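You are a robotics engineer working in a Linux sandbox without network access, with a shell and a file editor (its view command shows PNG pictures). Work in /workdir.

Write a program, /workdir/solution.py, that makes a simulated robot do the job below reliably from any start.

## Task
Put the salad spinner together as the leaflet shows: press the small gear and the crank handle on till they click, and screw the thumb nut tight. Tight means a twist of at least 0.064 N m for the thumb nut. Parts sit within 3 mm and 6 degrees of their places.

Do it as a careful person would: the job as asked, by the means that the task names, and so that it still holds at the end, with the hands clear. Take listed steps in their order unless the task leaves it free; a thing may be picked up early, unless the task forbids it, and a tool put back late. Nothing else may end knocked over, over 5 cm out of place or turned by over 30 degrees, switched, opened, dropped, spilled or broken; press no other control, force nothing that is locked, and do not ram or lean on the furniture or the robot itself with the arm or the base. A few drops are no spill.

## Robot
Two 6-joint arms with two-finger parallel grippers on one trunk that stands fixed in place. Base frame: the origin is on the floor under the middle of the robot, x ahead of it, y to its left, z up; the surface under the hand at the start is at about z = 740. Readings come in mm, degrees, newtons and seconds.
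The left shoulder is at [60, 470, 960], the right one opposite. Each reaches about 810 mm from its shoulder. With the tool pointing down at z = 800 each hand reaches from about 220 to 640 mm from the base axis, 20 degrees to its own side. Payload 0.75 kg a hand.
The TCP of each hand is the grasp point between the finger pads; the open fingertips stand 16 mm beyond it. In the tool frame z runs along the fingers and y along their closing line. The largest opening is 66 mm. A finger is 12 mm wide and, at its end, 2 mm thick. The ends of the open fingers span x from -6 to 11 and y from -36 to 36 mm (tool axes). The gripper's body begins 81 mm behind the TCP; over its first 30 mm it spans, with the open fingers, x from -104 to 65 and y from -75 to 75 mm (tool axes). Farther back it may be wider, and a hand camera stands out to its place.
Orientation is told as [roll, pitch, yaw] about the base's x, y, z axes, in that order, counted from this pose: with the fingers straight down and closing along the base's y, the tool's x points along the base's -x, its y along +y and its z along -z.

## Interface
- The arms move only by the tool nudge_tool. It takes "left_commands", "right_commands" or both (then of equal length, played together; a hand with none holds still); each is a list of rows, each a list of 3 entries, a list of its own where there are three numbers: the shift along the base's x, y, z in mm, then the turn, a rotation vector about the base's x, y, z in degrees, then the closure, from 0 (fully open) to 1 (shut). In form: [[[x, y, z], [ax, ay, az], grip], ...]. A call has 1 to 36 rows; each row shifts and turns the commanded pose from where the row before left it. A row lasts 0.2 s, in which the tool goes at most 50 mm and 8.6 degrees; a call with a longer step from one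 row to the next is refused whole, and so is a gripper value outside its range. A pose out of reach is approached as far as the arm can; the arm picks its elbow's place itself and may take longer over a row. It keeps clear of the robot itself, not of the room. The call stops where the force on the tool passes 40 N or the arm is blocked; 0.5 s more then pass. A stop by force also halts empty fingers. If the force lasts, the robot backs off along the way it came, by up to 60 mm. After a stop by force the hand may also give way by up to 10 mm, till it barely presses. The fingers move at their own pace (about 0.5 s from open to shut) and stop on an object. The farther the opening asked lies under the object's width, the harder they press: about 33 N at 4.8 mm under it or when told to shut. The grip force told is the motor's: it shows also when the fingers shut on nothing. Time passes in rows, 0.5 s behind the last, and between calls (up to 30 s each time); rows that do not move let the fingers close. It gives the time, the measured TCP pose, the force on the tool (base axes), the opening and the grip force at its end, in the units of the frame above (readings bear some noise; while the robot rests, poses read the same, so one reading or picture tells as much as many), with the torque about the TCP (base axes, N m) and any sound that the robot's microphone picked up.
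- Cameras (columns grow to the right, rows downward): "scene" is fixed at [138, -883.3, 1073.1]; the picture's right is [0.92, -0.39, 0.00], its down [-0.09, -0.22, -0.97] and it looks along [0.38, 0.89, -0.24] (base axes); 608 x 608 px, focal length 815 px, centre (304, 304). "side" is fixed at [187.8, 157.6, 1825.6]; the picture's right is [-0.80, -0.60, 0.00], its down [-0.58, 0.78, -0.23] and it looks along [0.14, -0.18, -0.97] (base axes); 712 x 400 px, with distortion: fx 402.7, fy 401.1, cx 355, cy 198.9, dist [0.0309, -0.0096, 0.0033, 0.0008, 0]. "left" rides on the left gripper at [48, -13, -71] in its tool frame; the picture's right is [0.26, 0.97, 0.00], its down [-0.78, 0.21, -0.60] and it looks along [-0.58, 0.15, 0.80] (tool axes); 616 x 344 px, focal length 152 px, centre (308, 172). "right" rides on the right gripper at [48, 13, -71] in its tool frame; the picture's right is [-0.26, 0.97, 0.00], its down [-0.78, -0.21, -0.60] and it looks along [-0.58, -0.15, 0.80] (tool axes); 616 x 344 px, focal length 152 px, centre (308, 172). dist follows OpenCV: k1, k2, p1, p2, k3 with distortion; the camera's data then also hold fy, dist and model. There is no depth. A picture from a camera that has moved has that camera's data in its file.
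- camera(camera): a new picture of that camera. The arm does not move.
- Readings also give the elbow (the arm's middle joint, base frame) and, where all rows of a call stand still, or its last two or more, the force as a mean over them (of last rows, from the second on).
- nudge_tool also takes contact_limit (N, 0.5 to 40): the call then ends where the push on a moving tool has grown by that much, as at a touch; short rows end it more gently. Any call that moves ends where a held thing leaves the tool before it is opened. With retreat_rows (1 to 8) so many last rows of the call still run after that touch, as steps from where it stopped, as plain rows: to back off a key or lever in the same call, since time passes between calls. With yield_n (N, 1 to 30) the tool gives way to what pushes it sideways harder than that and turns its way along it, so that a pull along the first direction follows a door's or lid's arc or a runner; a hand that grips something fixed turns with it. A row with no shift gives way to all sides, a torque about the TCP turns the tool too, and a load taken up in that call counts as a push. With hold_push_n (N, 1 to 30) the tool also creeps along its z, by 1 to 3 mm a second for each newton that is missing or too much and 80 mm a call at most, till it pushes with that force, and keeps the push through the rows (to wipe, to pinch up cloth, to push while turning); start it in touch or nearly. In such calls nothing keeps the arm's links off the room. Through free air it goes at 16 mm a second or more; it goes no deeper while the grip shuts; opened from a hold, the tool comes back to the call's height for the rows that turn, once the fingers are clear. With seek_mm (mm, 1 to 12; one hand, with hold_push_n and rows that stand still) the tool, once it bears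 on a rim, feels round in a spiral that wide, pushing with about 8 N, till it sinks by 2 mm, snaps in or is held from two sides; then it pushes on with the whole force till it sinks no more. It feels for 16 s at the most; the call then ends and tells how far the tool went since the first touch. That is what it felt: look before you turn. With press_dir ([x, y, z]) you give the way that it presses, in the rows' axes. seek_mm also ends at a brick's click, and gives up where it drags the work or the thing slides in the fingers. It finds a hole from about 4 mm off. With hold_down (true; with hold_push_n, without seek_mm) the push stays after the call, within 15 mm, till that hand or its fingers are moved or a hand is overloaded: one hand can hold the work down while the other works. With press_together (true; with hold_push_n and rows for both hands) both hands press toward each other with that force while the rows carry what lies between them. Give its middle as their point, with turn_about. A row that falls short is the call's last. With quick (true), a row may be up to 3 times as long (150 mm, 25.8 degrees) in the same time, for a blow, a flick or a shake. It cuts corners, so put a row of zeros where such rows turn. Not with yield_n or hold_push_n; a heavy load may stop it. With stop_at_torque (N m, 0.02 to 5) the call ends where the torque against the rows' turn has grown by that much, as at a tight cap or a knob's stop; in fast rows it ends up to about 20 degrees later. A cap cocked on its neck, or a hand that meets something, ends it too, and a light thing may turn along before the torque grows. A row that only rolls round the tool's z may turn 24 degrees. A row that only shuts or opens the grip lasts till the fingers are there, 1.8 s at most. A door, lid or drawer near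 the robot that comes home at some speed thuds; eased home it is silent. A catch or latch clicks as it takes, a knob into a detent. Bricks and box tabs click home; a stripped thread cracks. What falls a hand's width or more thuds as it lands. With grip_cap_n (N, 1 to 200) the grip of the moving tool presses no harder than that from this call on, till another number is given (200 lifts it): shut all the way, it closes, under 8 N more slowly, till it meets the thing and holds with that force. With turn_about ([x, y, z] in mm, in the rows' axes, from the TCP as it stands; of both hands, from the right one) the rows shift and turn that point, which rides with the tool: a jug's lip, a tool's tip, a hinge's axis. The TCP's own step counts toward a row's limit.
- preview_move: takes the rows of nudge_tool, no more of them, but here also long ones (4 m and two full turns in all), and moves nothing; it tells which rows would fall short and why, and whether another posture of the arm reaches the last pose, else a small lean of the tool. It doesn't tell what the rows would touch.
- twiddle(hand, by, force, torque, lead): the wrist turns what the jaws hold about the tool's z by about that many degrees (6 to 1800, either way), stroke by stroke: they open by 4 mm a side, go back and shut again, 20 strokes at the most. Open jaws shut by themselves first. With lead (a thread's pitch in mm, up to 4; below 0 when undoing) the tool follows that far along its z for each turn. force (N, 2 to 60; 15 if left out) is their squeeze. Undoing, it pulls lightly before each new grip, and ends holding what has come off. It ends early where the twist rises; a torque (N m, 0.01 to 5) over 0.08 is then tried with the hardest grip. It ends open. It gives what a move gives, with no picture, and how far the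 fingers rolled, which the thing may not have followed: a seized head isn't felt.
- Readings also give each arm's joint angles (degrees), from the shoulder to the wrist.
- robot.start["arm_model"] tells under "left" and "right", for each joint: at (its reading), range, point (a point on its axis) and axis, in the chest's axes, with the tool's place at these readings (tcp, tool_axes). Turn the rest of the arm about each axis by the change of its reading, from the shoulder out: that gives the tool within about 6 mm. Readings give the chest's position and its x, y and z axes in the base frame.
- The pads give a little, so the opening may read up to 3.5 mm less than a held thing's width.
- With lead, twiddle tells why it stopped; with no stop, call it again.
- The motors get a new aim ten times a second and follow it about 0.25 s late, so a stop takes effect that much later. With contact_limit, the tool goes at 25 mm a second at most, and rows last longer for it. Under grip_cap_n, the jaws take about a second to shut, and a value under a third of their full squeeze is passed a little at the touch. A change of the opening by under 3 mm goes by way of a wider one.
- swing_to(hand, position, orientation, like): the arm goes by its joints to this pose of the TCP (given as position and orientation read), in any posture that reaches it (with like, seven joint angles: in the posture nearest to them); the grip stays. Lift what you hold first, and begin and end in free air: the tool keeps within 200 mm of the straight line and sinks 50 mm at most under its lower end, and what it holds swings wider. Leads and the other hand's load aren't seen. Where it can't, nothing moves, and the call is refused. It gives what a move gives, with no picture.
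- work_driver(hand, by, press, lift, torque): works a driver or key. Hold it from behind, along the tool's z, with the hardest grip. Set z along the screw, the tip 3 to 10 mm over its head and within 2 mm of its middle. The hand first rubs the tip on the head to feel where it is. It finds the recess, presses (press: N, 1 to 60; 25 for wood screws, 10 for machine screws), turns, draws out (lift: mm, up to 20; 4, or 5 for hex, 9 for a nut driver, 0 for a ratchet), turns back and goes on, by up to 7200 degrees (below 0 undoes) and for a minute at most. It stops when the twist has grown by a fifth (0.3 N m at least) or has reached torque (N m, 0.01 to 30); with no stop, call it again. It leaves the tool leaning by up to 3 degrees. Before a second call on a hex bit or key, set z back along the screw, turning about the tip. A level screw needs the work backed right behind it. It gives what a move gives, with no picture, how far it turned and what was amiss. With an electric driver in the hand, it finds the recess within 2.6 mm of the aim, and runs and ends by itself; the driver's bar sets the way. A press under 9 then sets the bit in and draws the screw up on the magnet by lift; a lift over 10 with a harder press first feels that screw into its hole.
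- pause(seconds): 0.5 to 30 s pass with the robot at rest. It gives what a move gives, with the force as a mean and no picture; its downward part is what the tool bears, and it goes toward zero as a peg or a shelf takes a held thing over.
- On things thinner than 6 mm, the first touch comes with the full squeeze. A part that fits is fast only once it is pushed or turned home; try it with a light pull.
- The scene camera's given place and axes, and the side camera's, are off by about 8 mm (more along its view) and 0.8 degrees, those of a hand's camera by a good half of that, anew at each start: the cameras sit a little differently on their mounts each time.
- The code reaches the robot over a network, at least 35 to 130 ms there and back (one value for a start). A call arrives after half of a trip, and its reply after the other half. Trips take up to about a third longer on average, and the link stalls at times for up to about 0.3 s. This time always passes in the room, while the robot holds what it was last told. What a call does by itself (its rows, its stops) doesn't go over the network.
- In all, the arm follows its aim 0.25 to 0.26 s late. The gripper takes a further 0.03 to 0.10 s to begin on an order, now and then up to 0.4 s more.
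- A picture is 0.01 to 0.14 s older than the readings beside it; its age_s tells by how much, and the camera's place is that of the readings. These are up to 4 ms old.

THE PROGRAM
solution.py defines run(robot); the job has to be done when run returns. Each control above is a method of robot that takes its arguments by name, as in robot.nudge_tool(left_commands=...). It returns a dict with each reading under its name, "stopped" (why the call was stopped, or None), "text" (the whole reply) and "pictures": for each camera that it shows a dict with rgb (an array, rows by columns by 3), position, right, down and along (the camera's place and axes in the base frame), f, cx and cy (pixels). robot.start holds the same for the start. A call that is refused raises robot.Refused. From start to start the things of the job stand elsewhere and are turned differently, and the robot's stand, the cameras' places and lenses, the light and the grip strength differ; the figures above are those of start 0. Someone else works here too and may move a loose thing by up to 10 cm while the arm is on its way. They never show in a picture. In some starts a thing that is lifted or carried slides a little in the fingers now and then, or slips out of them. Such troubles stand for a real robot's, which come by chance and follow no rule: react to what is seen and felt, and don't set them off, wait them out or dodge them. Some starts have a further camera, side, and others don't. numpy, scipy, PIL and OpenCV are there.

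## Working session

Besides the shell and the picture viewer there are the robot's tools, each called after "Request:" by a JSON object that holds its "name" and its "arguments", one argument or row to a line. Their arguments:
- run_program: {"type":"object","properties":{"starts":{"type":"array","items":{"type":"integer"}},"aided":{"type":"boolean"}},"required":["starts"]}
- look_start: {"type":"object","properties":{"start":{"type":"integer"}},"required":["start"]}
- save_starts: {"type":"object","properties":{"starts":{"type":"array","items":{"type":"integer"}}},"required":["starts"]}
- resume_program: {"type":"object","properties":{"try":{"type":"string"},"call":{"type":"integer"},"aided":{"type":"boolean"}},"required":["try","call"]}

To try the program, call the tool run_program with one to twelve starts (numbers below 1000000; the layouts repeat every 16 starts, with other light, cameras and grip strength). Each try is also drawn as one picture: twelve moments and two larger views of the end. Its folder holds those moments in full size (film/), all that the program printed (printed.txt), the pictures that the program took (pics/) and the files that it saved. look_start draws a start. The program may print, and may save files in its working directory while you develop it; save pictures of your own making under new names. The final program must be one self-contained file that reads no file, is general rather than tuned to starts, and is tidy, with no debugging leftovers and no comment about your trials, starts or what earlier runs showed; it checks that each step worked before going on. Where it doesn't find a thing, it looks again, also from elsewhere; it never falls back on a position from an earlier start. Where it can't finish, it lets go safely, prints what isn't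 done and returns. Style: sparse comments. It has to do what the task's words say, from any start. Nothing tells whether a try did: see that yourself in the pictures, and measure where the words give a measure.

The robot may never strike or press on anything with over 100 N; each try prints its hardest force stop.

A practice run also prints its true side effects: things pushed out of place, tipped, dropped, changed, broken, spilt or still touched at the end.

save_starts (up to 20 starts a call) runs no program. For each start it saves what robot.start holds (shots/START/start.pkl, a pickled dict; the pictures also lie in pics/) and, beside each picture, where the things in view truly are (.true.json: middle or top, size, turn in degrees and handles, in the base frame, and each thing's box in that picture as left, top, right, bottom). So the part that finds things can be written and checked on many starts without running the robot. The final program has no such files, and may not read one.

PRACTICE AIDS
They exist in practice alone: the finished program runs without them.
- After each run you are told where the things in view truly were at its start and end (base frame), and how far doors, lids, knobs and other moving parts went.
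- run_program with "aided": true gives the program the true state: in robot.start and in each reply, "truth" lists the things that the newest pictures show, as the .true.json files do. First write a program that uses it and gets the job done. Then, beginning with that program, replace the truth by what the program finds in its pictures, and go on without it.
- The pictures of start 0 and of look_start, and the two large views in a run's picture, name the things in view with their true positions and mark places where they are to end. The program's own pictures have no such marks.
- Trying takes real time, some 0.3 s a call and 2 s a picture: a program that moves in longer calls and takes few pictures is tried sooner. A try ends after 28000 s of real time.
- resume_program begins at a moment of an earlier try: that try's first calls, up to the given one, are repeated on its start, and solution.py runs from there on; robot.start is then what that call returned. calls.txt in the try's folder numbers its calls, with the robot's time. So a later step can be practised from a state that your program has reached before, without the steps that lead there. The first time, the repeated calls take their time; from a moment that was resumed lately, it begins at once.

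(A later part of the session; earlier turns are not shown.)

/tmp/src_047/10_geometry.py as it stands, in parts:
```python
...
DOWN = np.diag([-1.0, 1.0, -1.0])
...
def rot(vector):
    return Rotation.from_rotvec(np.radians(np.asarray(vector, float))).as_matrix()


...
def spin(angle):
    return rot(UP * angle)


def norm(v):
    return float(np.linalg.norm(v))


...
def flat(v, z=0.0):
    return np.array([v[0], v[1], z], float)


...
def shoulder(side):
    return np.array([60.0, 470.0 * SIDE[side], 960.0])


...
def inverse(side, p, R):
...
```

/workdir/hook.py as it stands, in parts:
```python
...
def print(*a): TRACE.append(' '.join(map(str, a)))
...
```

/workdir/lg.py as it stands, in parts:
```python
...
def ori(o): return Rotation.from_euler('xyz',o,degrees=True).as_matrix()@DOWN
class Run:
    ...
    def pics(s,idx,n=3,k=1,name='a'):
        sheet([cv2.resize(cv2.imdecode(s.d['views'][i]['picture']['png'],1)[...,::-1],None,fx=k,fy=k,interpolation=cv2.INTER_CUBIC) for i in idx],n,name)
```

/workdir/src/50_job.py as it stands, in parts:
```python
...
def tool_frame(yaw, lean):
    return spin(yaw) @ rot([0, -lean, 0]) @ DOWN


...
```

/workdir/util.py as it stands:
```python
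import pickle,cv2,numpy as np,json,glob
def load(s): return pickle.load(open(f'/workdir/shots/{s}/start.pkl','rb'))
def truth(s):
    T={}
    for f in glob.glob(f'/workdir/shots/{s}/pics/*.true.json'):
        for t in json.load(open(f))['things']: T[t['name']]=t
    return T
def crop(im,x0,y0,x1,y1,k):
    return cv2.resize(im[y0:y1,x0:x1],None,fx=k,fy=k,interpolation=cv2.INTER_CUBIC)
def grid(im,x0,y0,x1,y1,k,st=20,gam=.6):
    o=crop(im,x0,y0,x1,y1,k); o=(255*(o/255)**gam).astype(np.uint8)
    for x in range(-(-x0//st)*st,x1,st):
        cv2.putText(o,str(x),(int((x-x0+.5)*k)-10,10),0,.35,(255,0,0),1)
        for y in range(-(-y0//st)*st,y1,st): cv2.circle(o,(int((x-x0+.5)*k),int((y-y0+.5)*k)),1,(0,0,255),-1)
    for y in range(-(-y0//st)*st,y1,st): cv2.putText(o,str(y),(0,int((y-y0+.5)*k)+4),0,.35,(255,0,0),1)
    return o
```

```bash
cd /workdir; cat lg.py; cat src/10_geometry.py; cat hook.py
```

```text
from dev import *
def ori(o): return Rotation.from_euler('xyz',o,degrees=True).as_matrix()@DOWN
class Run:
    def __init__(s,tag):
        s.dir=glob.glob(f'/workdir/runs/{tag}*/')[0]; s.d=pickle.load(open(s.dir+'log.pkl','rb')); s.log=s.d['log']; s.fits=s.d['fits']; s.cache={}
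    def view(s,i,arm=None,hidden=()):
        r=s.d['views'][i]; a=FakeArm(r['side'])
        if arm is None: arm=next((f['arm'] for f in s.fits[::-1] if f['view']==i),None) or next(f['arm'] for f in s.fits[::-1] if s.d['views'][f['view']]['side']==r['side'])
        a.offset,a.lens,a.gain,a.bias=arm
        pic=dict(r['picture']); pic['rgb']=cv2.imdecode(pic['png'],1); v=View(a,pic,r['width']); v.hide(hidden); v.truth=r['truth']; v.call=r['call']; return v
    def calls(s,a,b,h):
        for i in range(a,min(b,len(s.log))):
            n,k,r=s.log[i]
            if 'clock' not in r: print(i+1,n,k); continue
            rows=k.get(h+'_commands'); d=np.sum([x[0] for x in rows],0) if rows else None; w=np.sum([x[1] for x in rows],0) if rows else None
            print(i+1,n[:5],r['clock'],'n',len(rows or ()),d,w,'->',r[h+'_position'],r[h+'_orientation'],'F',r[h+'_ft_force'],'w',r[h+'_gripper_width'],r['stopped'] or '')
    def show(s,sel,n=5,size=380,name='a'):
        ims=[]
        for f in sel:
            v=s.view(f['view'],f['arm'],f['hidden']); p,R,su,c=f['result']
            ims.append(draw(v,STUD_TIP if f['name']=='stud' else WHEEL_FROM_BELOW if f['name']=='below' else SHAPES[f['name']],Pose(p,R),size,text=f"v{f['view']} {f['name']} {f['by']} {su:.2f}/{c}"))
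        sheet(ims,n,name)
    def pics(s,idx,n=3,k=1,name='a'):
        sheet([cv2.resize(cv2.imdecode(s.d['views'][i]['picture']['png'],1)[...,::-1],None,fx=k,fy=k,interpolation=cv2.INTER_CUBIC) for i in idx],n,name)
"""Assembles the salad spinner by visual servoing with the two hand cameras (mm, degrees, newtons)."""
from collections import namedtuple
from copy import copy
from itertools import product

import cv2
import numpy as np
from scipy.ndimage import gaussian_filter, gaussian_filter1d, map_coordinates
from scipy.spatial.transform import Rotation

UP = np.array([0.0, 0.0, 1.0])
DOWN = np.diag([-1.0, 1.0, -1.0])
FLANGE = np.array([[0.0, 0.0, 1.0], [0.0, 1.0, 0.0], [-1.0, 0.0, 0.0]])
SIDE = {"left": 1, "right": -1}
TABLE = 740.0


class Failed(Exception):
    pass


# ---------------------------------------------------------------- geometry

def rot(vector):
    return Rotation.from_rotvec(np.radians(np.asarray(vector, float))).as_matrix()


def rotvec(matrix):
    return np.degrees(Rotation.from_matrix(matrix).as_rotvec())


def spin(angle):
    return rot(UP * angle)


def norm(v):
    return float(np.linalg.norm(v))


def unit(v):
    return np.asarray(v, float) / max(norm(v), 1e-9)


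def flat(v, z=0.0):
    return np.array([v[0], v[1], z], float)


def heading(v):
    return float(np.degrees(np.arctan2(v[1], v[0])))


def toward(angle):
    return spin(angle)[:, 0]


def wrap(angle, period=360.0):
    return (angle + period / 2) % period - period / 2


def swing(a, b):
    """The smallest rotation that takes direction a to direction b."""
    axis = np.cross(a, b)
    return rot(unit(axis) * np.degrees(np.arctan2(norm(axis), np.dot(a, b))))


def tilt_of(R):
    return float(np.degrees(np.arccos(np.clip(R[2, 2], -1, 1))))


def ramp(x, low, high):
    return np.clip((x - low) / (high - low), 0, 1)


def solve(residuals, x, scale, priors, steps=4):
    """Gauss-Newton with Cauchy weights on the residuals and plain weights on the priors."""
    x = np.array(x, float)
    both = lambda v: np.concatenate([residuals(v), priors(v)])
    plain = len(priors(x))
    for _ in range(steps):
        r = both(x)
        J = np.column_stack([(both(x + d) - r) * 1e3 for d in np.eye(len(x)) * 1e-3])
        w = 1 / (1 + (r / scale) ** 2)
        w[len(w) - plain:] = 1
        H = J.T @ (J * w[:, None]) + 1e-9 * np.eye(len(x))
        x -= np.linalg.solve(H, J.T @ (w * r))
    return x, H


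def shoulder(side):
    return np.array([60.0, 470.0 * SIDE[side], 960.0])


def forward(side, q):
    s = -SIDE[side]
    R = spin(s * q[0]) @ rot([0, q[1], 0])
    p = shoulder(side) + R @ [60, 0, 300]
    R = R @ rot([0, q[2] - 90, 0])
    p = p + R @ [300, 0, 0]
    R = R @ rot([s * q[3], 0, 0]) @ rot([0, q[4], 0]) @ rot([s * q[5], 0, 0])
    return p + R @ [200, 0, 0], R @ FLANGE


def inverse(side, p, R):
    s = -SIDE[side]
    w = p - 200 * R[:, 2] - shoulder(side)
    upper, d = np.hypot(60, 300), min(norm(w), 605.0)
    lift = np.degrees(np.arctan2(w[2], np.hypot(w[0], w[1]))
                      + np.arccos(np.clip((upper ** 2 + d ** 2 - 9e4) / (2 * upper * d), -1, 1)))
    bend = np.degrees(np.arccos(np.clip((upper ** 2 + 9e4 - d ** 2) / (600 * upper), -1, 1)))
    q1 = 90 - lift - heading([300, 60])
    q2 = 270 - lift - bend - q1
    wrist = (spin(heading(w)) @ rot([0, q1 + q2 - 90, 0])).T @ R @ FLANGE.T
    a, b, c = Rotation.from_matrix(wrist).as_euler("XYX", degrees=True)
    return np.array([s * heading(w), q1, q2, s * a, b, s * c])



# ================================================================ dev hooks
import pickle, base64, traceback, time
np.set_printoptions(precision=2, suppress=True, linewidth=220)
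TRACE = []
_print = print
def print(*a): TRACE.append(' '.join(map(str, a)))
LOG, FITS, STATES, TRUTH, BASE = [], [], {}, {}, [0]
_call, _look, _fit = Link.call, Arm.look, fit
KNOWN = ('left_', 'right_', 'chest', 'clock', 'taken', 'stops so far', 'left joints', 'right joints')
def call(self, name, **k):
    r = _call(self, name, **k)
    LOG.append((name, k, {a: b for a, b in r.items() if a != 'pictures'}))
    for t in r.get('truth', []): TRUTH[t['name'].split()[-1]] = t
    for l in r['text'].splitlines():
        if not l.startswith(KNOWN): print(f'   [{len(LOG)}] {l[:170]}')
    return r
Link.call = call
_vinit = View.__init__
VIEWS = []
def vinit(self, arm, picture, width):
    _vinit(self, arm, picture, width); self.index = len(VIEWS); self.call = len(LOG)
    VIEWS.append(dict(side=arm.side, call=len(LOG), width=width, picture={**{a: b for a, b in picture.items() if a != 'rgb'}, 'png': cv2.imencode('.png', np.ascontiguousarray(picture['rgb']))[1]}, truth=dict(TRUTH)))
View.__init__ = vinit
def fit(shape, views, guess, *a, **k):
    r = _fit(shape, views, guess, *a, **k); v = views[0]
    name = next((n for D in (SHAPES, HELD) for n, s in D.items() if s is shape), "stud" if shape is STUD_TIP else "below" if shape is WHEEL_FROM_BELOW else "?")
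    FITS.append(dict(view=v.index, name=name, guess=(guess.p, guess.R), args=(a, k), result=(r.p, r.R, r.support, r.count), hidden=v.hidden,
                     arm=(v.arm.offset.copy(), v.arm.lens, v.arm.gain, v.arm.bias), by=traceback.extract_stack()[-2].name, by2=traceback.extract_stack()[-3].name))
    return r
def freeze(o):
    if isinstance(o, Pose): return ('Pose', dict(o.__dict__))
    if isinstance(o, Table): return ('Table', {a: b for a, b in o.__dict__.items() if a not in ('cells', 'margin')} | {'tray': cv2.imencode('.png', o.tray)[1]})
    if isinstance(o, dict): return {a: freeze(b) for a, b in o.items()}
    return o
def thaw(o):
    if isinstance(o, tuple) and len(o) == 2 and isinstance(o[0], str) and o[0] == 'Pose':
        p = Pose([0, 0, 0]); p.__dict__.update(o[1]); return p
    if isinstance(o, tuple) and len(o) == 2 and isinstance(o[0], str) and o[0] == 'Table':
        t = Table.__new__(Table); t.__dict__.update(o[1]); t.tray = cv2.imdecode(t.tray, 0)
        t.cells = np.dstack([*(np.indices(t.SIZE) * t.STEP + t.CORNER[:, None, None]), np.zeros(t.SIZE)])
        t.margin = sum(cv2.distanceTransform(m, cv2.DIST_L2, 5) for m in (t.tray, 1 - t.tray)) * t.STEP
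        return t
    if isinstance(o, dict): return {a: thaw(b) for a, b in o.items()}
    return o
def mark(job, tag):
    STATES[tag] = pickle.dumps(dict(call=len(LOG)+BASE[0], job={a: freeze(b) for a, b in job.__dict__.items() if a not in ('link', 'arms', 'calibration', 'views')},
        arms={s: {a: freeze(b) for a, b in m.__dict__.items() if a != 'link'} for s, m in job.arms.items()},
        sight=[(s[0].side,) + tuple(s[1:]) for s in job.calibration.sightings]))
    print(f'== {tag} at call {len(LOG)+BASE[0]} clock {job.link.reading["clock"]} pics {len(VIEWS)} cpu {time.process_time():.0f} wall {time.time()-T0:.0f}')
def restore(job, blob):
    d = pickle.loads(base64.b64decode(blob)); job.__dict__.update(thaw(d['job'])); BASE[0] = d['call']
    for s, m in job.arms.items(): m.__dict__.update(thaw(d['arms'][s]))
    job.calibration.sightings = [(job.arms[s[0]],) + tuple(s[1:]) for s in d['sight']]
def dump():
    open('trace.txt', 'w').write('\n'.join(TRACE) + '\n'); _print([l[:60] for l in TRACE if l.startswith(('Trouble', 'NOT'))])
    pickle.dump(dict(log=LOG, fits=FITS, views=VIEWS, states=STATES), open('log.pkl', 'wb'))
def tr(name):
    t = TRUTH.get(name)
    return f"T({t['centre'][0]:.0f},{t['centre'][1]:.0f} z{t['foot_top_z'][0]:.0f} y{t['yaw']:.0f} t{t['tilt']})" if t and 'tilt' in t else ''
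def v3(p): return ','.join(f'{x:.1f}' for x in p)
def ps(p): return f'({v3(p.p)} y{heading(p.R[:, 0]):.0f} t{tilt_of(p.R):.1f}' + (f' s{p.support:.2f}/{p.count})' if p.count else ')') if p else 'None'

def after(cls, name, say):
    inner = getattr(cls, name)
    def outer(self, *a, **k):
        r = inner(self, *a, **k); text = say(self, r, *a, **k)
        if text: print(f' {len(LOG)+BASE[0]} {name}: {text}')
        return r
    setattr(cls, name, outer)
def ori_s(arm): p, R = arm.pose; return f'{arm.side[0]} lean{tilt_of(R @ DOWN):.0f} q6 {arm.twist:.0f} str{arm.stretch(p, R):.0f}'
def part_s(arm): return f'{ps(arm.part_pose())} {tr(arm.holds)} F{arm.read("ft_force")[2]:.0f}' if arm.holds else ''
def survey_s(j, r):
    err = lambda n, p: v3(p.at(9.9 * (n == 'wheel')) - flat(TRUTH[n]['centre'], TRUTH[n]['foot_top_z'][0])) if n in TRUTH else v3(p.p)
    return ' '.join(f'{n}({err(n, p)})' for n, p in j.parts.items()) + f' front {j.table.front:.0f} ' + '\n    ' + ' '.join(f'{s[0]}[{v3(a.offset)}] lens {v3(a.lens[0] - mount(s)[0])} {v3(rotvec(a.lens[1].T @ mount(s)[1]))}' for s, a in j.arms.items())
after(Job, 'survey', survey_s)
after(Job, 'choose_spot', lambda j, r: v3(r))
after(Job, 'search', lambda j, r, n: f'{n} {ps(r)} {tr(n)}')
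after(Job, 'inspect', lambda j, r, arm, n: f'{n} {ps(j.parts[n])} {tr(n)}')
after(Job, 'pick', lambda j, r, arm, n, lean: f'{n} {ps(j.parts[n])} {ori_s(arm)} w{arm.width} held {v3(arm.held.p)} {tr(n)}')
after(Job, 'measure', lambda j, r, arm: f'gap {r:.1f} off {v3((arm.part_pose().p - j.entry(arm.holds))[:2])} held {v3(arm.held.p)} s{arm.held.support:.2f} w{arm.width} {part_s(arm)}' + (f' on {ps(j.parts[SEATS[arm.holds].parent])}' if arm.holds in SMALL else ''))
after(Job, 'lid_under_handle', lambda j, r, arm, lid: f't{tilt_of(r.R):.1f} s{r.support:.2f} {tr("lid")} {tr("wheel")}')
after(Job, 'press_on_pin', lambda j, r, arm, p, Q: f'{r}')
after(Job, 'bowl_change', lambda j, r, b: f'{r:.3f}')
after(Job, 'find_nut', lambda j, r, v: f'{ps(j.parts["nut"])} {tr("nut")}')
after(Job, 'release', lambda j, r, arm: '')
after(Job, 'free_place', lambda j, r, arm, n: v3(r))
after(Job, 'review', lambda j, r, v, p: 'MOVED ' + ' '.join(f'{n}{v3(q.p)}' for n, q in j.parts.items()) if r else '')
after(Job, 'seated', lambda j, r, arm, n: f'{r} {ps(j.parts[n])} rel {v3(j.parts[n].p - j.parts[SEATS[n].parent].at(SEATS[n].x, SEATS[n].home))} {tr(n)}')
after(Arm, 'push', lambda arm, r, p, R, force, *a: f'{force} {part_s(arm)}')
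after(Arm, 'dip', lambda arm, r, d: part_s(arm))
after(Arm, 'lower', lambda arm, r, p, R: '' if r else f'BLOCKED {v3(arm.pose[0] - p)}')
after(Arm, 'roll', lambda arm, r, a, *b, **k: '' if a <= 0 else f'{a:.0f} tcp {v3(arm.pose[0])} q6 {arm.twist:.0f} T{arm.read("torque")[2]} F{arm.read("ft_force")[2]:.0f} w{arm.width} {tr("nut")} {tr("lid")}')
def whole(j, first=0, last=99):
    j.next = getattr(j, 'next', first)
    for i, (words, step) in enumerate(j.steps()):
        if j.next <= i <= last:
            if not j.attempt(step): print('NOT DONE', words); break
            j.next = i + 1; mark(j, str(i))
    j.attempt(j.clear_hands)
TRIES = 3; T0 = time.time()
```

```bash
cd /workdir; cat > t66.py <<'E'
from lg import *
r=Run('051_start91')
for i in range(299,312):
    n,k,rep=r.log[i]
    if 'clock' in rep: print(i+1,n,len(k.get('right_commands',[])),rep['right_position'],rep['right_orientation'],rep['right_joint angles'], np.round(inverse('right',np.array(rep['right_position']),ori(rep['right_orientation'])),1))
E
python3 t66.py; grep -c "out of reach" runs/04[4-7]*/trace.txt | grep -v ":0"; grep -h "out of reach" runs/04[4-7]*/trace.txt | cut -c1-170 | head -30
```

```text
300 nudge_tool 3 [534.2, -308.4, 922.6] [-0.1, -2.3, 15.6] [18.9, 29.8, 0.0, 73.3, -0.2, 74.6, 3.3] [18.9 29.7 73.4 -0.2 74.5  3.4]
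301 nudge_tool 1 [529.1, -308.4, 921.1] [0.3, -1.3, 16.1] [18.9, 29.6, 0.0, 74.1, 0.3, 75.0, 2.7] [18.9 29.5 74.1  0.2 75.1  2.7]
303 nudge_tool 29 [511.9, -318.3, 806.1] [-2.3, 34.2, -165.1] [18.4, 24.7, 0.0, 117.3, -175.9, -3.7, -1.2] [ 18.4  24.6 117.4   4.9   3.7 178. ]
305 nudge_tool 36 [511.2, -317.3, 802.5] [29.6, 14.9, -95.0] [18.5, 25.3, 0.0, 116.5, -175.0, -5.4, -67.4] [ 18.5  25.2 116.5   4.8   5.5 112.8]
306 nudge_tool 22 [508.2, -319.3, 798.9] [30.1, -7.9, -57.2] [18.3, 25.6, 0.0, 116.0, -174.8, -7.5, -111.7] [ 18.3  25.4 116.1   4.4   7.5  69.2]
307 nudge_tool 36 [504.4, -326.2, 789.1] [7.5, -27.9, 3.5] [17.6, 26.6, 0.0, 115.7, -174.7, -9.0, -172.8] [ 17.6  26.5 115.9   5.    8.9   7.4]
308 nudge_tool 22 [503.8, -326.1, 788.4] [6.3, -28.0, 6.0] [17.6, 26.7, 0.0, 115.7, -174.6, -9.1, -175.2] [ 17.6  26.5 115.9   4.9   9.    5.4]
309 nudge_tool 29 [504.0, -326.1, 788.4] [6.3, -28.0, 6.0] [17.6, 26.7, 0.0, 115.7, -174.6, -9.1, -175.2] [ 17.6  26.5 115.8   4.9   9.    5.4]
310 nudge_tool 29 [504.1, -326.1, 788.4] [6.4, -28.0, 6.0] [17.6, 26.7, 0.0, 115.6, -174.6, -9.1, -175.2] [ 17.6  26.6 115.8   5.7   9.    4.5]
311 nudge_tool 5 [504.1, -328.4, 832.6] [6.1, -27.6, 6.6] [17.2, 20.3, 0.0, 114.7, -176.0, -16.9, -174.6] [ 17.2  20.1 114.9   3.9  16.8   5.6]
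312 nudge_tool 28 [504.6, -328.5, 833.3] [6.0, -27.7, 6.7] [17.2, 20.2, 0.0, 114.7, -176.2, -16.9, -174.4] [ 17.2  20.1 114.8   3.7  16.9   5.8]
```

```bash
cd /workdir; cat runs/051_start89/trace.txt | cut -c1-200 | awk '/INJECT/{c++} c>=1' | head -80; echo ------; tail -30 runs/051_start93/trace.txt | cut -c1-200
```

```text
Trouble INJECT T(517,-463 z716 y-176 t164)
== f0 at call 241 clock 358.2 pics 48 cpu 71 wall 701
 253 grip: 0 -> 16.6 tcp 467.1,-474.4,760.8 T(517,-463 z716 y-175 t164)
 254 pick: wheel (525.2,-469.1,763.2 y-176 t164.0 s0.71/191) r lean35 q6 21 str292 w16.6 held 49.0,-0.0,31.7 T(517,-464 z741 y-176 t164)
Trouble: fallen over.
 255 free_place: 500.0,-468.0,740.0
 255 righting_turn: 57
   [259] right hand out of reach, approached as far as the arm can: row 3 (row 3: joint 4 at its end (1 is at the shoulder); short by 16.0 mm and 1.0 degrees)
 260 measure_held: (498.5,-467.6,872.4 y-176 t58.4) T(515,-459 z841 y-175 t59) r lean71 q6 -172 str239 w16.6
   [261] right hand out of reach, approached as far as the arm can: row 3 (row 3: joint 4, 6 at its end (1 is at the shoulder); short by 13.0 mm and 1.0 degrees)
   [262] right hand out of reach, approached as far as the arm can: row 2 (row 2: joint 4, 6 at its end (1 is at the shoulder); short by 9.0 mm and 1.0 degrees)
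 262 lower: BLOCKED -5.4,-2.2,60.8
   [263] right hand out of reach, approached as far as the arm can: row 1 (row 1: joint 4, 6 at its end (1 is at the shoulder); short by 6.0 mm and 2.0 degrees)
 264 push: 0.0 (485.0,-471.6,831.6 y-171 t59.7) T(503,-463 z799 y-171 t60) F-5
 265 grip: 34.5 -> 34.6 tcp 472.4,-474.7,888.2 T(425,-474 z740 y-166 t3)
 266 release: r lean68 q6 -162 str226 T(425,-474 z740 y-166 t3)
Trouble: the wheel is nowhere to be seen.
Trouble: the wheel is nowhere to be seen.
Trouble RESULT False T(425,-474 z740 y-166 t3)
------
   [301] right hand out of reach, approached as far as the arm can: row 1 (row 1: joint 4, 6 at its end (1 is at the shoulder); short by 26.0 mm and 7.0 degrees)
   [302] right hand out of reach, approached as far as the arm can: row 1 (row 1: joint 4, 6 at its end (1 is at the shoulder); short by 11.0 mm and 5.0 degrees)
   [303] right hand out of reach, approached as far as the arm can: row 1 (row 1: joint 4, 6 at its end (1 is at the shoulder); short by 10.0 mm and 5.0 degrees)
 303 lower: BLOCKED 5.5,-12.8,214.9
   [305] right hand out of reach, approached as far as the arm can: row 1 (row 1: joint 4, 6 at its end (1 is at the shoulder); short by 32.0 mm and 7.0 degrees)
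   [307] right hand out of reach, approached as far as the arm can: row 1 (row 1: joint 4, 6 at its end (1 is at the shoulder); short by 28.0 mm and 7.0 degrees)
   [308] right hand out of reach, approached as far as the arm can: row 1 (row 1: joint 4, 6 at its end (1 is at the shoulder); short by 10.0 mm and 4.0 degrees)
   [309] right hand out of reach, approached as far as the arm can: row 1 (row 1: joint 4, 6 at its end (1 is at the shoulder); short by 16.0 mm and 4.0 degrees)
 309 lower: BLOCKED 8.3,-14.8,255.7
   [311] right hand out of reach, approached as far as the arm can: row 1 (row 1: joint 4, 6 at its end (1 is at the shoulder); short by 21.0 mm and 5.0 degrees)
   [313] right hand out of reach, approached as far as the arm can: row 1 (row 1: joint 4, 6 at its end (1 is at the shoulder); short by 21.0 mm and 3.0 degrees)
 314 search: wheel (416.1,-163.4,742.7 y-163 t0.1 s0.58/100) T(419,-161 z744 y-139 t0)
   [315] right hand out of reach, approached as far as the arm can: row 1 (row 1: joint 4, 6 at its end (1 is at the shoulder); short by 38.0 mm and 5.0 degrees)
   [317] right hand out of reach, approached as far as the arm can: row 1 (row 1: joint 4, 6 at its end (1 is at the shoulder); short by 28.0 mm and 4.0 degrees)
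   [318] right hand out of reach, approached as far as the arm can: row 1 (row 1: joint 4, 6 at its end (1 is at the shoulder); short by 9.0 mm and 2.0 degrees)
   [319] right hand out of reach, approached as far as the arm can: row 1 (row 1: joint 4, 6 at its end (1 is at the shoulder); short by 12.0 mm and 2.0 degrees)
 319 lower: BLOCKED 9.8,-22.5,252.4
   [321] right hand out of reach, approached as far as the arm can: row 1 (row 1: joint 4, 6 at its end (1 is at the shoulder); short by 24.0 mm and 5.0 degrees)
   [322] right hand out of reach, approached as far as the arm can: row 1 (row 1: joint 4, 6 at its end (1 is at the shoulder); short by 30.0 mm and 4.0 degrees)
   [324] right hand out of reach, approached as far as the arm can: row 1 (row 1: joint 4, 6 at its end (1 is at the shoulder); short by 12.0 mm and 1.0 degrees)
   [325] right hand out of reach, approached as far as the arm can: row 3 (row 3: joint 4, 6 at its end (1 is at the shoulder); short by 13.0 mm and 2.0 degrees)
   [326] right hand out of reach, approached as far as the arm can: row 2 (row 2: joint 4, 6 at its end (1 is at the shoulder); short by 12.0 mm and 2.0 degrees)
 326 lower: BLOCKED 5.5,-27.5,216.8
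   [328] right hand out of reach, approached as far as the arm can: row 2 (row 2: joint 4, 6 at its end (1 is at the shoulder); short by 27.0 mm and 3.0 degrees)
   [329] right hand out of reach, approached as far as the arm can: row 1 (row 1: joint 4, 6 at its end (1 is at the shoulder); short by 21.0 mm and 2.0 degrees)
   [331] right hand out of reach, approached as far as the arm can: row 2 (row 2: joint 4, 6 at its end (1 is at the shoulder); short by 28.0 mm and 2.0 degrees)
   [332] right hand out of reach, approached as far as the arm can: row 2 (row 2: joint 4, 6 at its end (1 is at the shoulder); short by 13.0 mm and 2.0 degrees)
   [333] right hand out of reach, approached as far as the arm can: row 2 (row 2: joint 4, 6 at its end (1 is at the shoulder); short by 13.0 mm and 2.0 degrees)
 333 lower: BLOCKED 2.1,-30.9,179.2
Trouble: the wheel could not be gripped.
```

```bash
cd /workdir; cat > t67.py <<'E'
from dev import *
sh=shoulder('right')
for z in (765,835,900):
  print('z',z)
  for reach in (300,350,400,440,500,550,600,650):
    row=[]
    for lean in (-35,-20,0,15,30,35,45,55,72,83):
        p=flat(sh+[reach,0,0],z); R=tool_frame(0,lean); q=inverse('right',p,R)
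        pitch=q[4] if abs(q[3])<90 else -q[4]
        row.append(f'{pitch:5.0f}/{norm(p-200*R[:,2]-sh):3.0f}')
    print(reach,' '.join(row))
E
python3 t67.py; python3 - <<'E'
import pickle
d=pickle.load(open('/workdir/shots/0/start.pkl','rb')) if __import__('os').path.exists('/workdir/shots/0/start.pkl') else None
if d: print([ (j['range']) for j in d['arm_model']['right']['joints']] if 'joints' in d['arm_model']['right'] else d['arm_model']['right'])
E
cat x11.py; cat x9.py
```

```text
z 765
{'at': [50.95, 11.06, 0.0, 82.91, 0.06, 86.75, 50.61], 'range': [[-175.0, 175.0], [-104.0, 70.0], [0.0, 0.0], [2.0, 178.0], [-175.0, 175.0], [-105.0, 126.0], [-175.0, 175.0]], 'point': [[60.0, -470.0, -48.0], [60.0, -470.0, 0.0], [60.0, -470.0, 0.0], [133.1, -379.9, 283.0], [258.8, -225.0, 269.2], [321.6, -147.5, 262.2], [320.7, -148.5, 157.5]], 'axis': [[0.0, 0.0, 1.0], [-0.7766, 0.63, 0.0], [0.0, 0.0, 0.0], [-0.7766, 0.63, 0.0], [0.6285, 0.7747, -0.0692], [-0.7765, 0.6301, 0.0011], [-0.0087, -0.0091, -0.9999]], 'slides': [False, False, False, False, False, False, False], 'tcp': [320.0, -149.3, 62.5], 'tool_axes': [[-1.0, -0.005, 0.008], [-0.0051, 0.9999, -0.009], [-0.008, -0.0091, -0.9999]]}
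def run(robot):
    for t in robot.start.get('truth', []): TRUTH[t['name'].split()[-1]] = t
    j=Job(robot)
    if STATE: restore(j,STATE)
    try: go(j)
    except Exception: print(traceback.format_exc()); _print('CRASH')
    dump()
_carry, _grasps, DONE = Job.carry, Job.grasps, set()
def carry(j, arm, p, Q):
    name = arm.holds
    if name in DROPS and name not in DONE and traceback.extract_stack()[-2].name == 'put_on':
        DONE.add(name); rng = j.rng
        tool, R = arm.tool_pose(p, Q); p0, R0 = arm.pose; z = tool[2] + max(j.ceiling - p[2], 0)
        d = unit(flat(tool - p0)); L = norm(flat(tool - p0)); s = DROPS[name](rng, L)
        R1 = rot(rotvec(R @ R0.T) * s / L) @ R0
        if name == 'handle' and TOPPLE: R1 = rot(toward(rng.uniform(0, 360)) * 35) @ R1; z = 830
        arm.travel(arm.drawn_in(flat(p0 + d * max(s - 30, 0), z), R1), R1, z, 25.0)
        j.link.call('nudge_tool', **{arm.side + '_commands': [[list(map(float, d * 10)), [0, 0, 0], g] for g in (1, 1 - (WIDTHS[name] + 1) / 66, 0.3, 0.3)]})
        arm.grip(0); j.link.call('pause', seconds=1.0)
        print(f'Trouble INJECT {name} at {s:.0f}/{L:.0f} -> {tr(name)}')
        raise Failed('injected')
    return _carry(j, arm, p, Q)
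Job.carry = carry
def grasps(j, arm, name, lean):
    return [g for g in _grasps(j, arm, name, lean) if name != 'lid' or not REVERSE or g[0] >= 180]
Job.grasps = grasps
after(Job, 'turn_lid', lambda j, r: f'{ps(j.parts["lid"])} {tr("lid")}')
after(Job, 'put_aside', lambda j, r, arm: f'{ori_s(arm)} {ps(j.parts["handle"])} {tr("handle")}')
def go(j):
    j.rng = np.random.default_rng(int(abs(j.link.reading['right_position'][0] * 10 + j.link.reading['left_ft_force'][0] * 1000)))
    whole(j)
REVERSE, TOPPLE = True, True
DROPS = {n: (lambda rng, L: rng.uniform(0, max(L - 125, 1))) for n in ('wheel', 'handle')}
def run(robot):
    for t in robot.start.get('truth', []): TRUTH[t['name'].split()[-1]] = t
    j=Job(robot)
    if STATE: restore(j,STATE)
    try: go(j)
    except Exception: print(traceback.format_exc()); _print('CRASH')
    dump()
def go(j): whole(j)Traceback (most recent call last):
  File "/workdir/t67.py", line 8, in <module>
    p=flat(sh+[reach,0,0],z); R=tool_frame(0,lean); q=inverse('right',p,R)
                                ^^^^^^^^^^
NameError: name 'tool_frame' is not defined
```

```bash
cd /workdir; cat dev.py | head -30; cat > t67.py <<'E'
from dev import *
tool_frame=lambda yaw,lean: spin(yaw) @ rot([0, -lean, 0]) @ DOWN
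sh=shoulder('right')
print('    '+' '.join(f'{l:9d}' for l in (-35,-20,0,15,30,35,45,55,72,83)))
for z in (765,835,900):
  print('z',z)
  for reach in (300,350,400,440,500,550,600,650):
    row=[]
    for lean in (-35,-20,0,15,30,35,45,55,72,83):
        p=flat(sh+[reach,0,0],z); R=tool_frame(0,lean); q=inverse('right',p,R)
        pitch=q[4] if abs(q[3])<90 else -q[4]
        row.append(f'{pitch:5.0f}/{norm(p-200*R[:,2]-sh):3.0f}')
    print(reach,' '.join(row))
E
python3 t67.py; grep -n "right\|grip\|pick\|release\|measure" runs/051_start90/trace.txt | tail -50 | cut -c1-190
```

```text
import glob,pickle,json,sys,time
exec(''.join(open(f).read() for f in sorted(glob.glob('/workdir/src/[123]*.py'))))
from util import load,truth,crop
np.set_printoptions(precision=2,suppress=True,linewidth=200)
class FakeArm:
    def __init__(s,side): s.side=side; s.lens=mount(side); s.gain=np.ones(3); s.bias=np.zeros(3); s.offset=np.zeros(6)
    def forward(s,q): return forward(s.side,q+s.offset)
def start_view(s,h):
    st=load(s); a=FakeArm(h); v=View(a,st['pictures'][h],st[h+'_gripper_width'])
    a.lens=calibrate_lens(h,[v]); v.place(); v.maps={}; a.gain=white_balance(v); v.maps={}
    return v
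def views_of(run,start):
    L=pickle.load(open(f'/workdir/runs/{run}/log.pkl','rb')); st=load(start); last=st
    arms={h:FakeArm(h) for h in SIDE}; V={}
    for h in SIDE: V[h]=View(arms[h],st['pictures'][h],st[h+'_gripper_width'])
    for i,(n,k,r) in enumerate(L):
        if 'left_position' in r: last=r
        if n=='camera' and k['camera'] in SIDE:
            h=k['camera']; V[i]=View(arms[h],r['pictures'][h],last[h+'_gripper_width']); V[i].reading=last
    for h in SIDE:
        o=[v for v in V.values() if v.arm.side==h and v.width>60][:4]
        arms[h].lens=calibrate_lens(h,o); V[h].place(); V[h].maps={}; arms[h].gain=white_balance(V[h])
    for v in V.values(): v.place(); v.maps={}
    return V,arms
def draw(view,shape,pose,size=440,half=None,gam=.8,text=''):
    E=shape.outline(view,pose.p,pose.R,1.5)
    U=np.vstack([e[1] for e in E]) if E else view.pixels(pose.p)[None]
    c=(U.min(0)+U.max(0))/2; half=half or max(np.ptp(U,axis=0).max()*.58,15); k=size/2/half
    o=cv2.warpAffine(np.ascontiguousarray(view.rgb[...,::-1]),np.array([[k,0,size/2-k*c[0]],[0,k,size/2-k*c[1]]]),(size,size),flags=cv2.INTER_CUBIC)
    o=(255*(np.clip(o,0,255)/255)**gam).astype(np.uint8)
          -35       -20         0        15        30        35        45        55        72        83
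z 765
300    73/416    56/368    30/300     8/248   -18/201   -28/188   -50/167   -72/158  -108/173  -125/199
350    81/466    62/418    35/350    13/298   -12/251   -21/237   -40/215   -60/203   -93/208  -111/228
400    90/516    69/468    41/400    19/348    -5/301   -14/287   -32/264   -51/249   -81/249   -99/264
440    98/556    76/508    47/440    24/388    -0/341    -9/327   -26/303   -44/288   -73/283   -90/296
500   119/616    89/568    56/500    32/448     8/401    -1/387   -18/363   -34/346   -62/337   -78/346
550   119/665   106/618    65/550    40/498    15/451     6/436   -10/412   -27/394   -54/384   -69/391
600   119/715   106/668    82/600    49/548    23/500    14/486    -3/462   -19/443   -45/431   -61/436
650   119/765   106/718    87/650    66/598    33/550    24/536     6/511   -10/493   -36/479   -51/483
z 835
300    83/417    67/374    44/309    24/257     2/206    -7/189   -26/159   -49/137   -93/127  -116/143
350    90/466    72/423    48/358    27/306     5/255    -4/238   -22/209   -42/186   -79/172  -101/182
400    97/516    78/473    52/407    31/355     8/304     0/288   -17/259   -36/236   -69/219   -89/225
440   105/556    84/512    57/446    35/394    12/343     4/328   -13/299   -31/276   -62/258   -81/262
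500   125/616    97/572    65/506    42/453    18/403    10/387    -7/359   -24/336   -53/316   -71/318
550   125/666   113/622    74/555    49/503    24/453    16/437    -1/409   -18/386   -46/365   -63/366
600   125/716   112/671    93/605    58/552    31/502    23/487     6/459   -11/436   -38/415   -55/414
650   125/766   112/721    93/654    75/602    40/552    31/537    14/509    -3/486   -30/464   -46/463
z 900
300    93/428    79/390    57/331    40/282    20/230    13/212    -3/178   -21/147   -64/110   -95/108
350    99/476    83/438    60/377    41/327    20/274    13/257    -3/224   -22/194   -58/160   -83/156
400   106/525    88/486    63/424    43/373    22/321    14/304    -2/271   -20/242   -53/210   -75/205
440   114/564    94/524    67/462    46/410    24/358    16/341     0/309   -17/282   -48/250   -69/244
500   131/623   107/583    74/519    52/468    29/416    21/399     4/368   -12/341   -42/310   -61/304
550   131/673   118/631    84/568    58/516    34/464    26/447     9/417    -8/390   -36/360   -54/353
600   130/722   118/681   100/616    67/564    40/513    32/496    15/466    -2/440   -30/410   -47/403
650   130/772   117/730    99/665    84/613    49/562    40/545    22/515     5/489   -23/460   -40/453
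84: 253 grip: 0 -> 21.0 tcp 407.3,-328.9,773.9 T(390,-335 z744 y-159 t0)
85: 254 pick: wheel (417.5,-330.3,745.5 y-159 t0.2 s0.80/235) r lean38 q6 -7 str250 w21.0 held -10.4,0.0,28.0 T(387,-334 z767 y-158 t1)
87:   [257] right hand out of reach, approached as far as the arm can: row 3 (row 3: joint 6 at its end (1 is at the shoulder); short by 23.0 mm and 2.0 degrees)
88:   [258] right hand out of reach, approached as far as the arm can: row 2 (row 2: joint 6 at its end (1 is at the shoulder); short by 12.0 mm and 1.0 degrees)
89:   [259] right hand out of reach, approached as far as the arm can: row 1 (row 1: joint 6 at its end (1 is at the shoulder); short by 7.0 mm and 1.0 degrees)
91: 260 grip: 40 -> 39.9 tcp 474.1,-474.7,847.7 T(429,-492 z715 y-154 t164)
92:   [261] right hand out of reach, approached as far as the arm can: row 4 (row 4: joint 6 at its end (1 is at the shoulder); short by 9.0 mm and 1.0 degrees)
95: 276 grip: 0 -> 16.9 tcp 408.9,-510.8,761.9 T(430,-493 z718 y-152 t165)
96: 277 pick: wheel (459.7,-482.1,765.1 y-151 t165.6 s0.80/198) r lean35 q6 41 str266 w16.9 held 49.4,-0.0,31.2 T(430,-493 z744 y-153 t165)
99: 278 righting_turn: 58
100:   [280] right hand out of reach, approached as far as the arm can: row 34 (row 34: joint 4, 6 at its end (1 is at the shoulder); short by 1.0 mm and 3.0 degrees)
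101:   [282] right hand out of reach, approached as far as the arm can: row 19 (row 19: joint 6 at its end (1 is at the shoulder); short by 2.0 mm and 4.0 degrees)
102: 283 measure_held: (497.5,-462.0,843.7 y-171 t56.9 s0.55/188) T(491,-466 z807 y-171 t59) r lean71 q6 -175 str235 w16.9
103:   [286] right hand out of reach, approached as far as the arm can: row 1 (row 1: joint 4, 6 at its end (1 is at the shoulder); short by 4.0 mm and 1.0 degrees)
104:   [287] right hand out of reach, approached as far as the arm can: row 1 (row 1: joint 4, 6 at its end (1 is at the shoulder); short by 4.0 mm and 1.0 degrees)
106:   [288] right hand out of reach, approached as far as the arm can: row 1 (row 1: joint 4, 6 at its end (1 is at the shoulder); short by 4.0 mm and 2.0 degrees)
108: 303 grip: 34.5 -> 34.7 tcp 484.3,-458.9,829.6 T(465,-457 z740 y166 t0)
109: 304 release: r lean69 q6 169 str241 T(465,-457 z740 y166 t0)
111: 314 grip: 0 -> 20.9 tcp 492.2,-456.1,766.3 T(466,-458 z740 y166 t0)
112: 315 pick: wheel (489.0,-455.4,739.9 y166 t0.3 s0.83/247) r lean7 q6 16 str411 w20.9 held 6.3,-0.0,25.8 T(466,-457 z765 y166 t0)
115: 327 grip: 34.5 -> 34.9 tcp 467.4,-333.9,770.3 T(442,-343 z744 y-163 t0)
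116: 328 release: r lean7 q6 -1 str409 T(442,-343 z744 y-163 t0)
118: 329 grip: 48.9 -> 48.9 tcp 469.1,-334.2,810.4 T(442,-343 z744 y-163 t0)
120: 339 grip: 0 -> 21.0 tcp 466.8,-335.7,769.2 T(443,-344 z744 y-163 t0)
121: 340 pick: wheel (464.8,-335.5,744.1 y-162 t0.1 s0.78/232) r lean0 q6 -0 str431 w21.0 held 1.8,0.0,25.1 T(445,-343 z771 y-163 t0)
124: 352 grip: 34.5 -> 34.9 tcp 467.3,-334.5,770.0 T(443,-343 z744 y-162 t0)
125: 353 release: r lean0 q6 -2 str434 T(443,-343 z744 y-162 t0)
127:   [360] right hand out of reach, approached as far as the arm can: row 1 (row 1: joint 4 at its end (1 is at the shoulder); short by 8.0 mm and 1.0 degrees)
128:   [362] right hand out of reach, approached as far as the arm can: row 1 (row 1: joint 4 at its end (1 is at the shoulder); short by 7.0 mm and 2.0 degrees)
129:   [364] right hand out of reach, approached as far as the arm can: row 1 (row 1: joint 4 at its end (1 is at the shoulder); short by 5.0 mm and 2.0 degrees)
130: 366 grip: 0 -> 20.9 tcp 461.8,-340.0,767.9 T(444,-345 z744 y-163 t0)
131: 367 pick: wheel (470.4,-334.9,745.4 y-162 t0.3 s0.85/254) r lean37 q6 2 str299 w20.9 held -5.9,-0.0,23.8 T(443,-347 z767 y-163 t0)
133:   [372] right hand out of reach, approached as far as the arm can: row 3 (row 3: joint 6 at its end (1 is at the shoulder); short by 13.0 mm and 1.0 degrees)
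134:   [373] right hand out of reach, approached as far as the arm can: row 1 (row 1: joint 6 at its end (1 is at the shoulder); short by 8.0 mm and 0.0 degrees)
136: 374 grip: 40 -> 40.1 tcp 480.1,-475.0,815.9 T(443,-492 z718 y-150 t165)
137:   [375] right hand out of reach, approached as far as the arm can: row 4 (row 4: joint 6 at its end (1 is at the shoulder); short by 8.0 mm and 1.0 degrees)
140: 395 grip: 0 -> 16.4 tcp 422.6,-511.3,761.3 T(443,-492 z718 y-149 t165)
141: 396 pick: wheel (472.9,-480.3,764.8 y-149 t165.0 s0.75/198) r lean35 q6 45 str281 w16.4 held 50.5,-0.0,30.9 T(442,-493 z743 y-150 t165)
144: 397 righting_turn: 58
145:   [401] right hand out of reach, approached as far as the arm can: row 2 (row 2: joint 6 at its end (1 is at the shoulder); short by 21.0 mm and 1.0 degrees)
146: 402 measure_held: (498.0,-466.0,882.9 y-176 t59.1 s0.55/185) T(492,-470 z846 y-176 t60) r lean71 q6 -176 str242 w16.4
147:   [403] right hand out of reach, approached as far as the arm can: row 3 (row 3: joint 6 at its end (1 is at the shoulder); short by 12.0 mm and 1.0 degrees)
148:   [404] right hand out of reach, approached as far as the arm can: row 2 (row 2: joint 6 at its end (1 is at the shoulder); short by 11.0 mm and 1.0 degrees)
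150:   [405] right hand out of reach, approached as far as the arm can: row 1 (row 1: joint 6 at its end (1 is at the shoulder); short by 4.0 mm and 3.0 degrees)
152: 408 grip: 34.5 -> 34.9 tcp 479.2,-473.9,904.6 T(396,-478 z740 y-168 t0)
153: 409 release: r lean68 q6 -159 str238 T(396,-478 z740 y-168 t0)
155: 421 grip: 0 -> 21.1 tcp 423.3,-471.0,767.2 T(397,-478 z740 y-168 t0)
156: 422 pick: wheel (420.8,-472.2,740.1 y-167 t0.2 s0.88/281) r lean7 q6 -18 str340 w21.1 held 6.2,-0.0,26.6 T(397,-478 z764 y-168 t0)
159: 434 grip: 34.5 -> 34.9 tcp 423.1,-334.6,771.3 T(399,-342 z744 y-160 t0)
160: 435 release: r lean8 q6 -1 str365 T(399,-342 z744 y-160 t0)
```

```bash
cd /workdir; ls runs/051_start89; cat > t66.py <<'E'
from lg import *
r=Run('051_start89')
idx=[i for i,v in enumerate(r.d['views']) if v['call']>=236][:12]
print(idx,[r.d['views'][i]['call'] for i in idx])
r.pics(idx,3,0.8)
E
python3 t66.py; python3 - <<'E'
import json,glob
for s in range(16):
    f=glob.glob(f'/workdir/shots/{s}/pics/*scene.true.json')
    if not f: print(s,'none'); continue
    d=json.load(open(f[0]))
    d=d if isinstance(d,list) else d.get('things',d)
    print(s,[(t['name'],[round(x) for x in t.get('centre',t.get('top',[0,0,0]))[:2]]) for t in d if not any(k in t['name'] for k in ('bowl','basket','disc','lid','gear','wheel','nut','handle'))])
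E
```

```text
calls.txt
film
film.png
log.pkl
pics
printed.txt
solution.py
trace.txt
[47, 48, 49, 50, 51, 52, 53, 54, 55, 56, 57, 58] [241, 243, 248, 260, 268, 270, 272, 274, 276, 280, 283, 285]
0 [('black parts tray', [434, -301]), ('grey parts tray', [443, 286])]
1 [('grey parts tray', [429, 334]), ('black parts tray', [440, -255])]
2 [('black parts tray', [490, -205]), ('grey parts tray', [500, 373])]
3 [('black parts tray', [490, -205])]
4 [('black parts tray', [490, -355]), ('grey parts tray', [505, 240]), ('green napkin', [497, -686])]
5 [('grey parts tray', [511, 251]), ('black parts tray', [490, -305])]
6 [('black parts tray', [544, -255]), ('grey parts tray', [553, 330])]
7 [('black parts tray', [490, -141]), ('grey parts tray', [500, 439])]
8 [('grey parts tray', [508, 279]), ('black parts tray', [481, -291])]
9 [('black parts tray', [440, -255]), ('grey parts tray', [450, 299])]
10 [('black parts tray', [490, -255]), ('grey parts tray', [497, 337])]
11 [('black parts tray', [436, -347]), ('grey parts tray', [429, 224])]
12 [('black parts tray', [490, -305]), ('grey parts tray', [491, 269]), ('green napkin', [497, -636])]
13 [('black parts tray', [440, -155]), ('grey parts tray', [431, 413])]
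14 [('black parts tray', [540, -255]), ('grey parts tray', [555, 331])]
15 [('black parts tray', [432, -262]), ('grey parts tray', [444, 326])]
```

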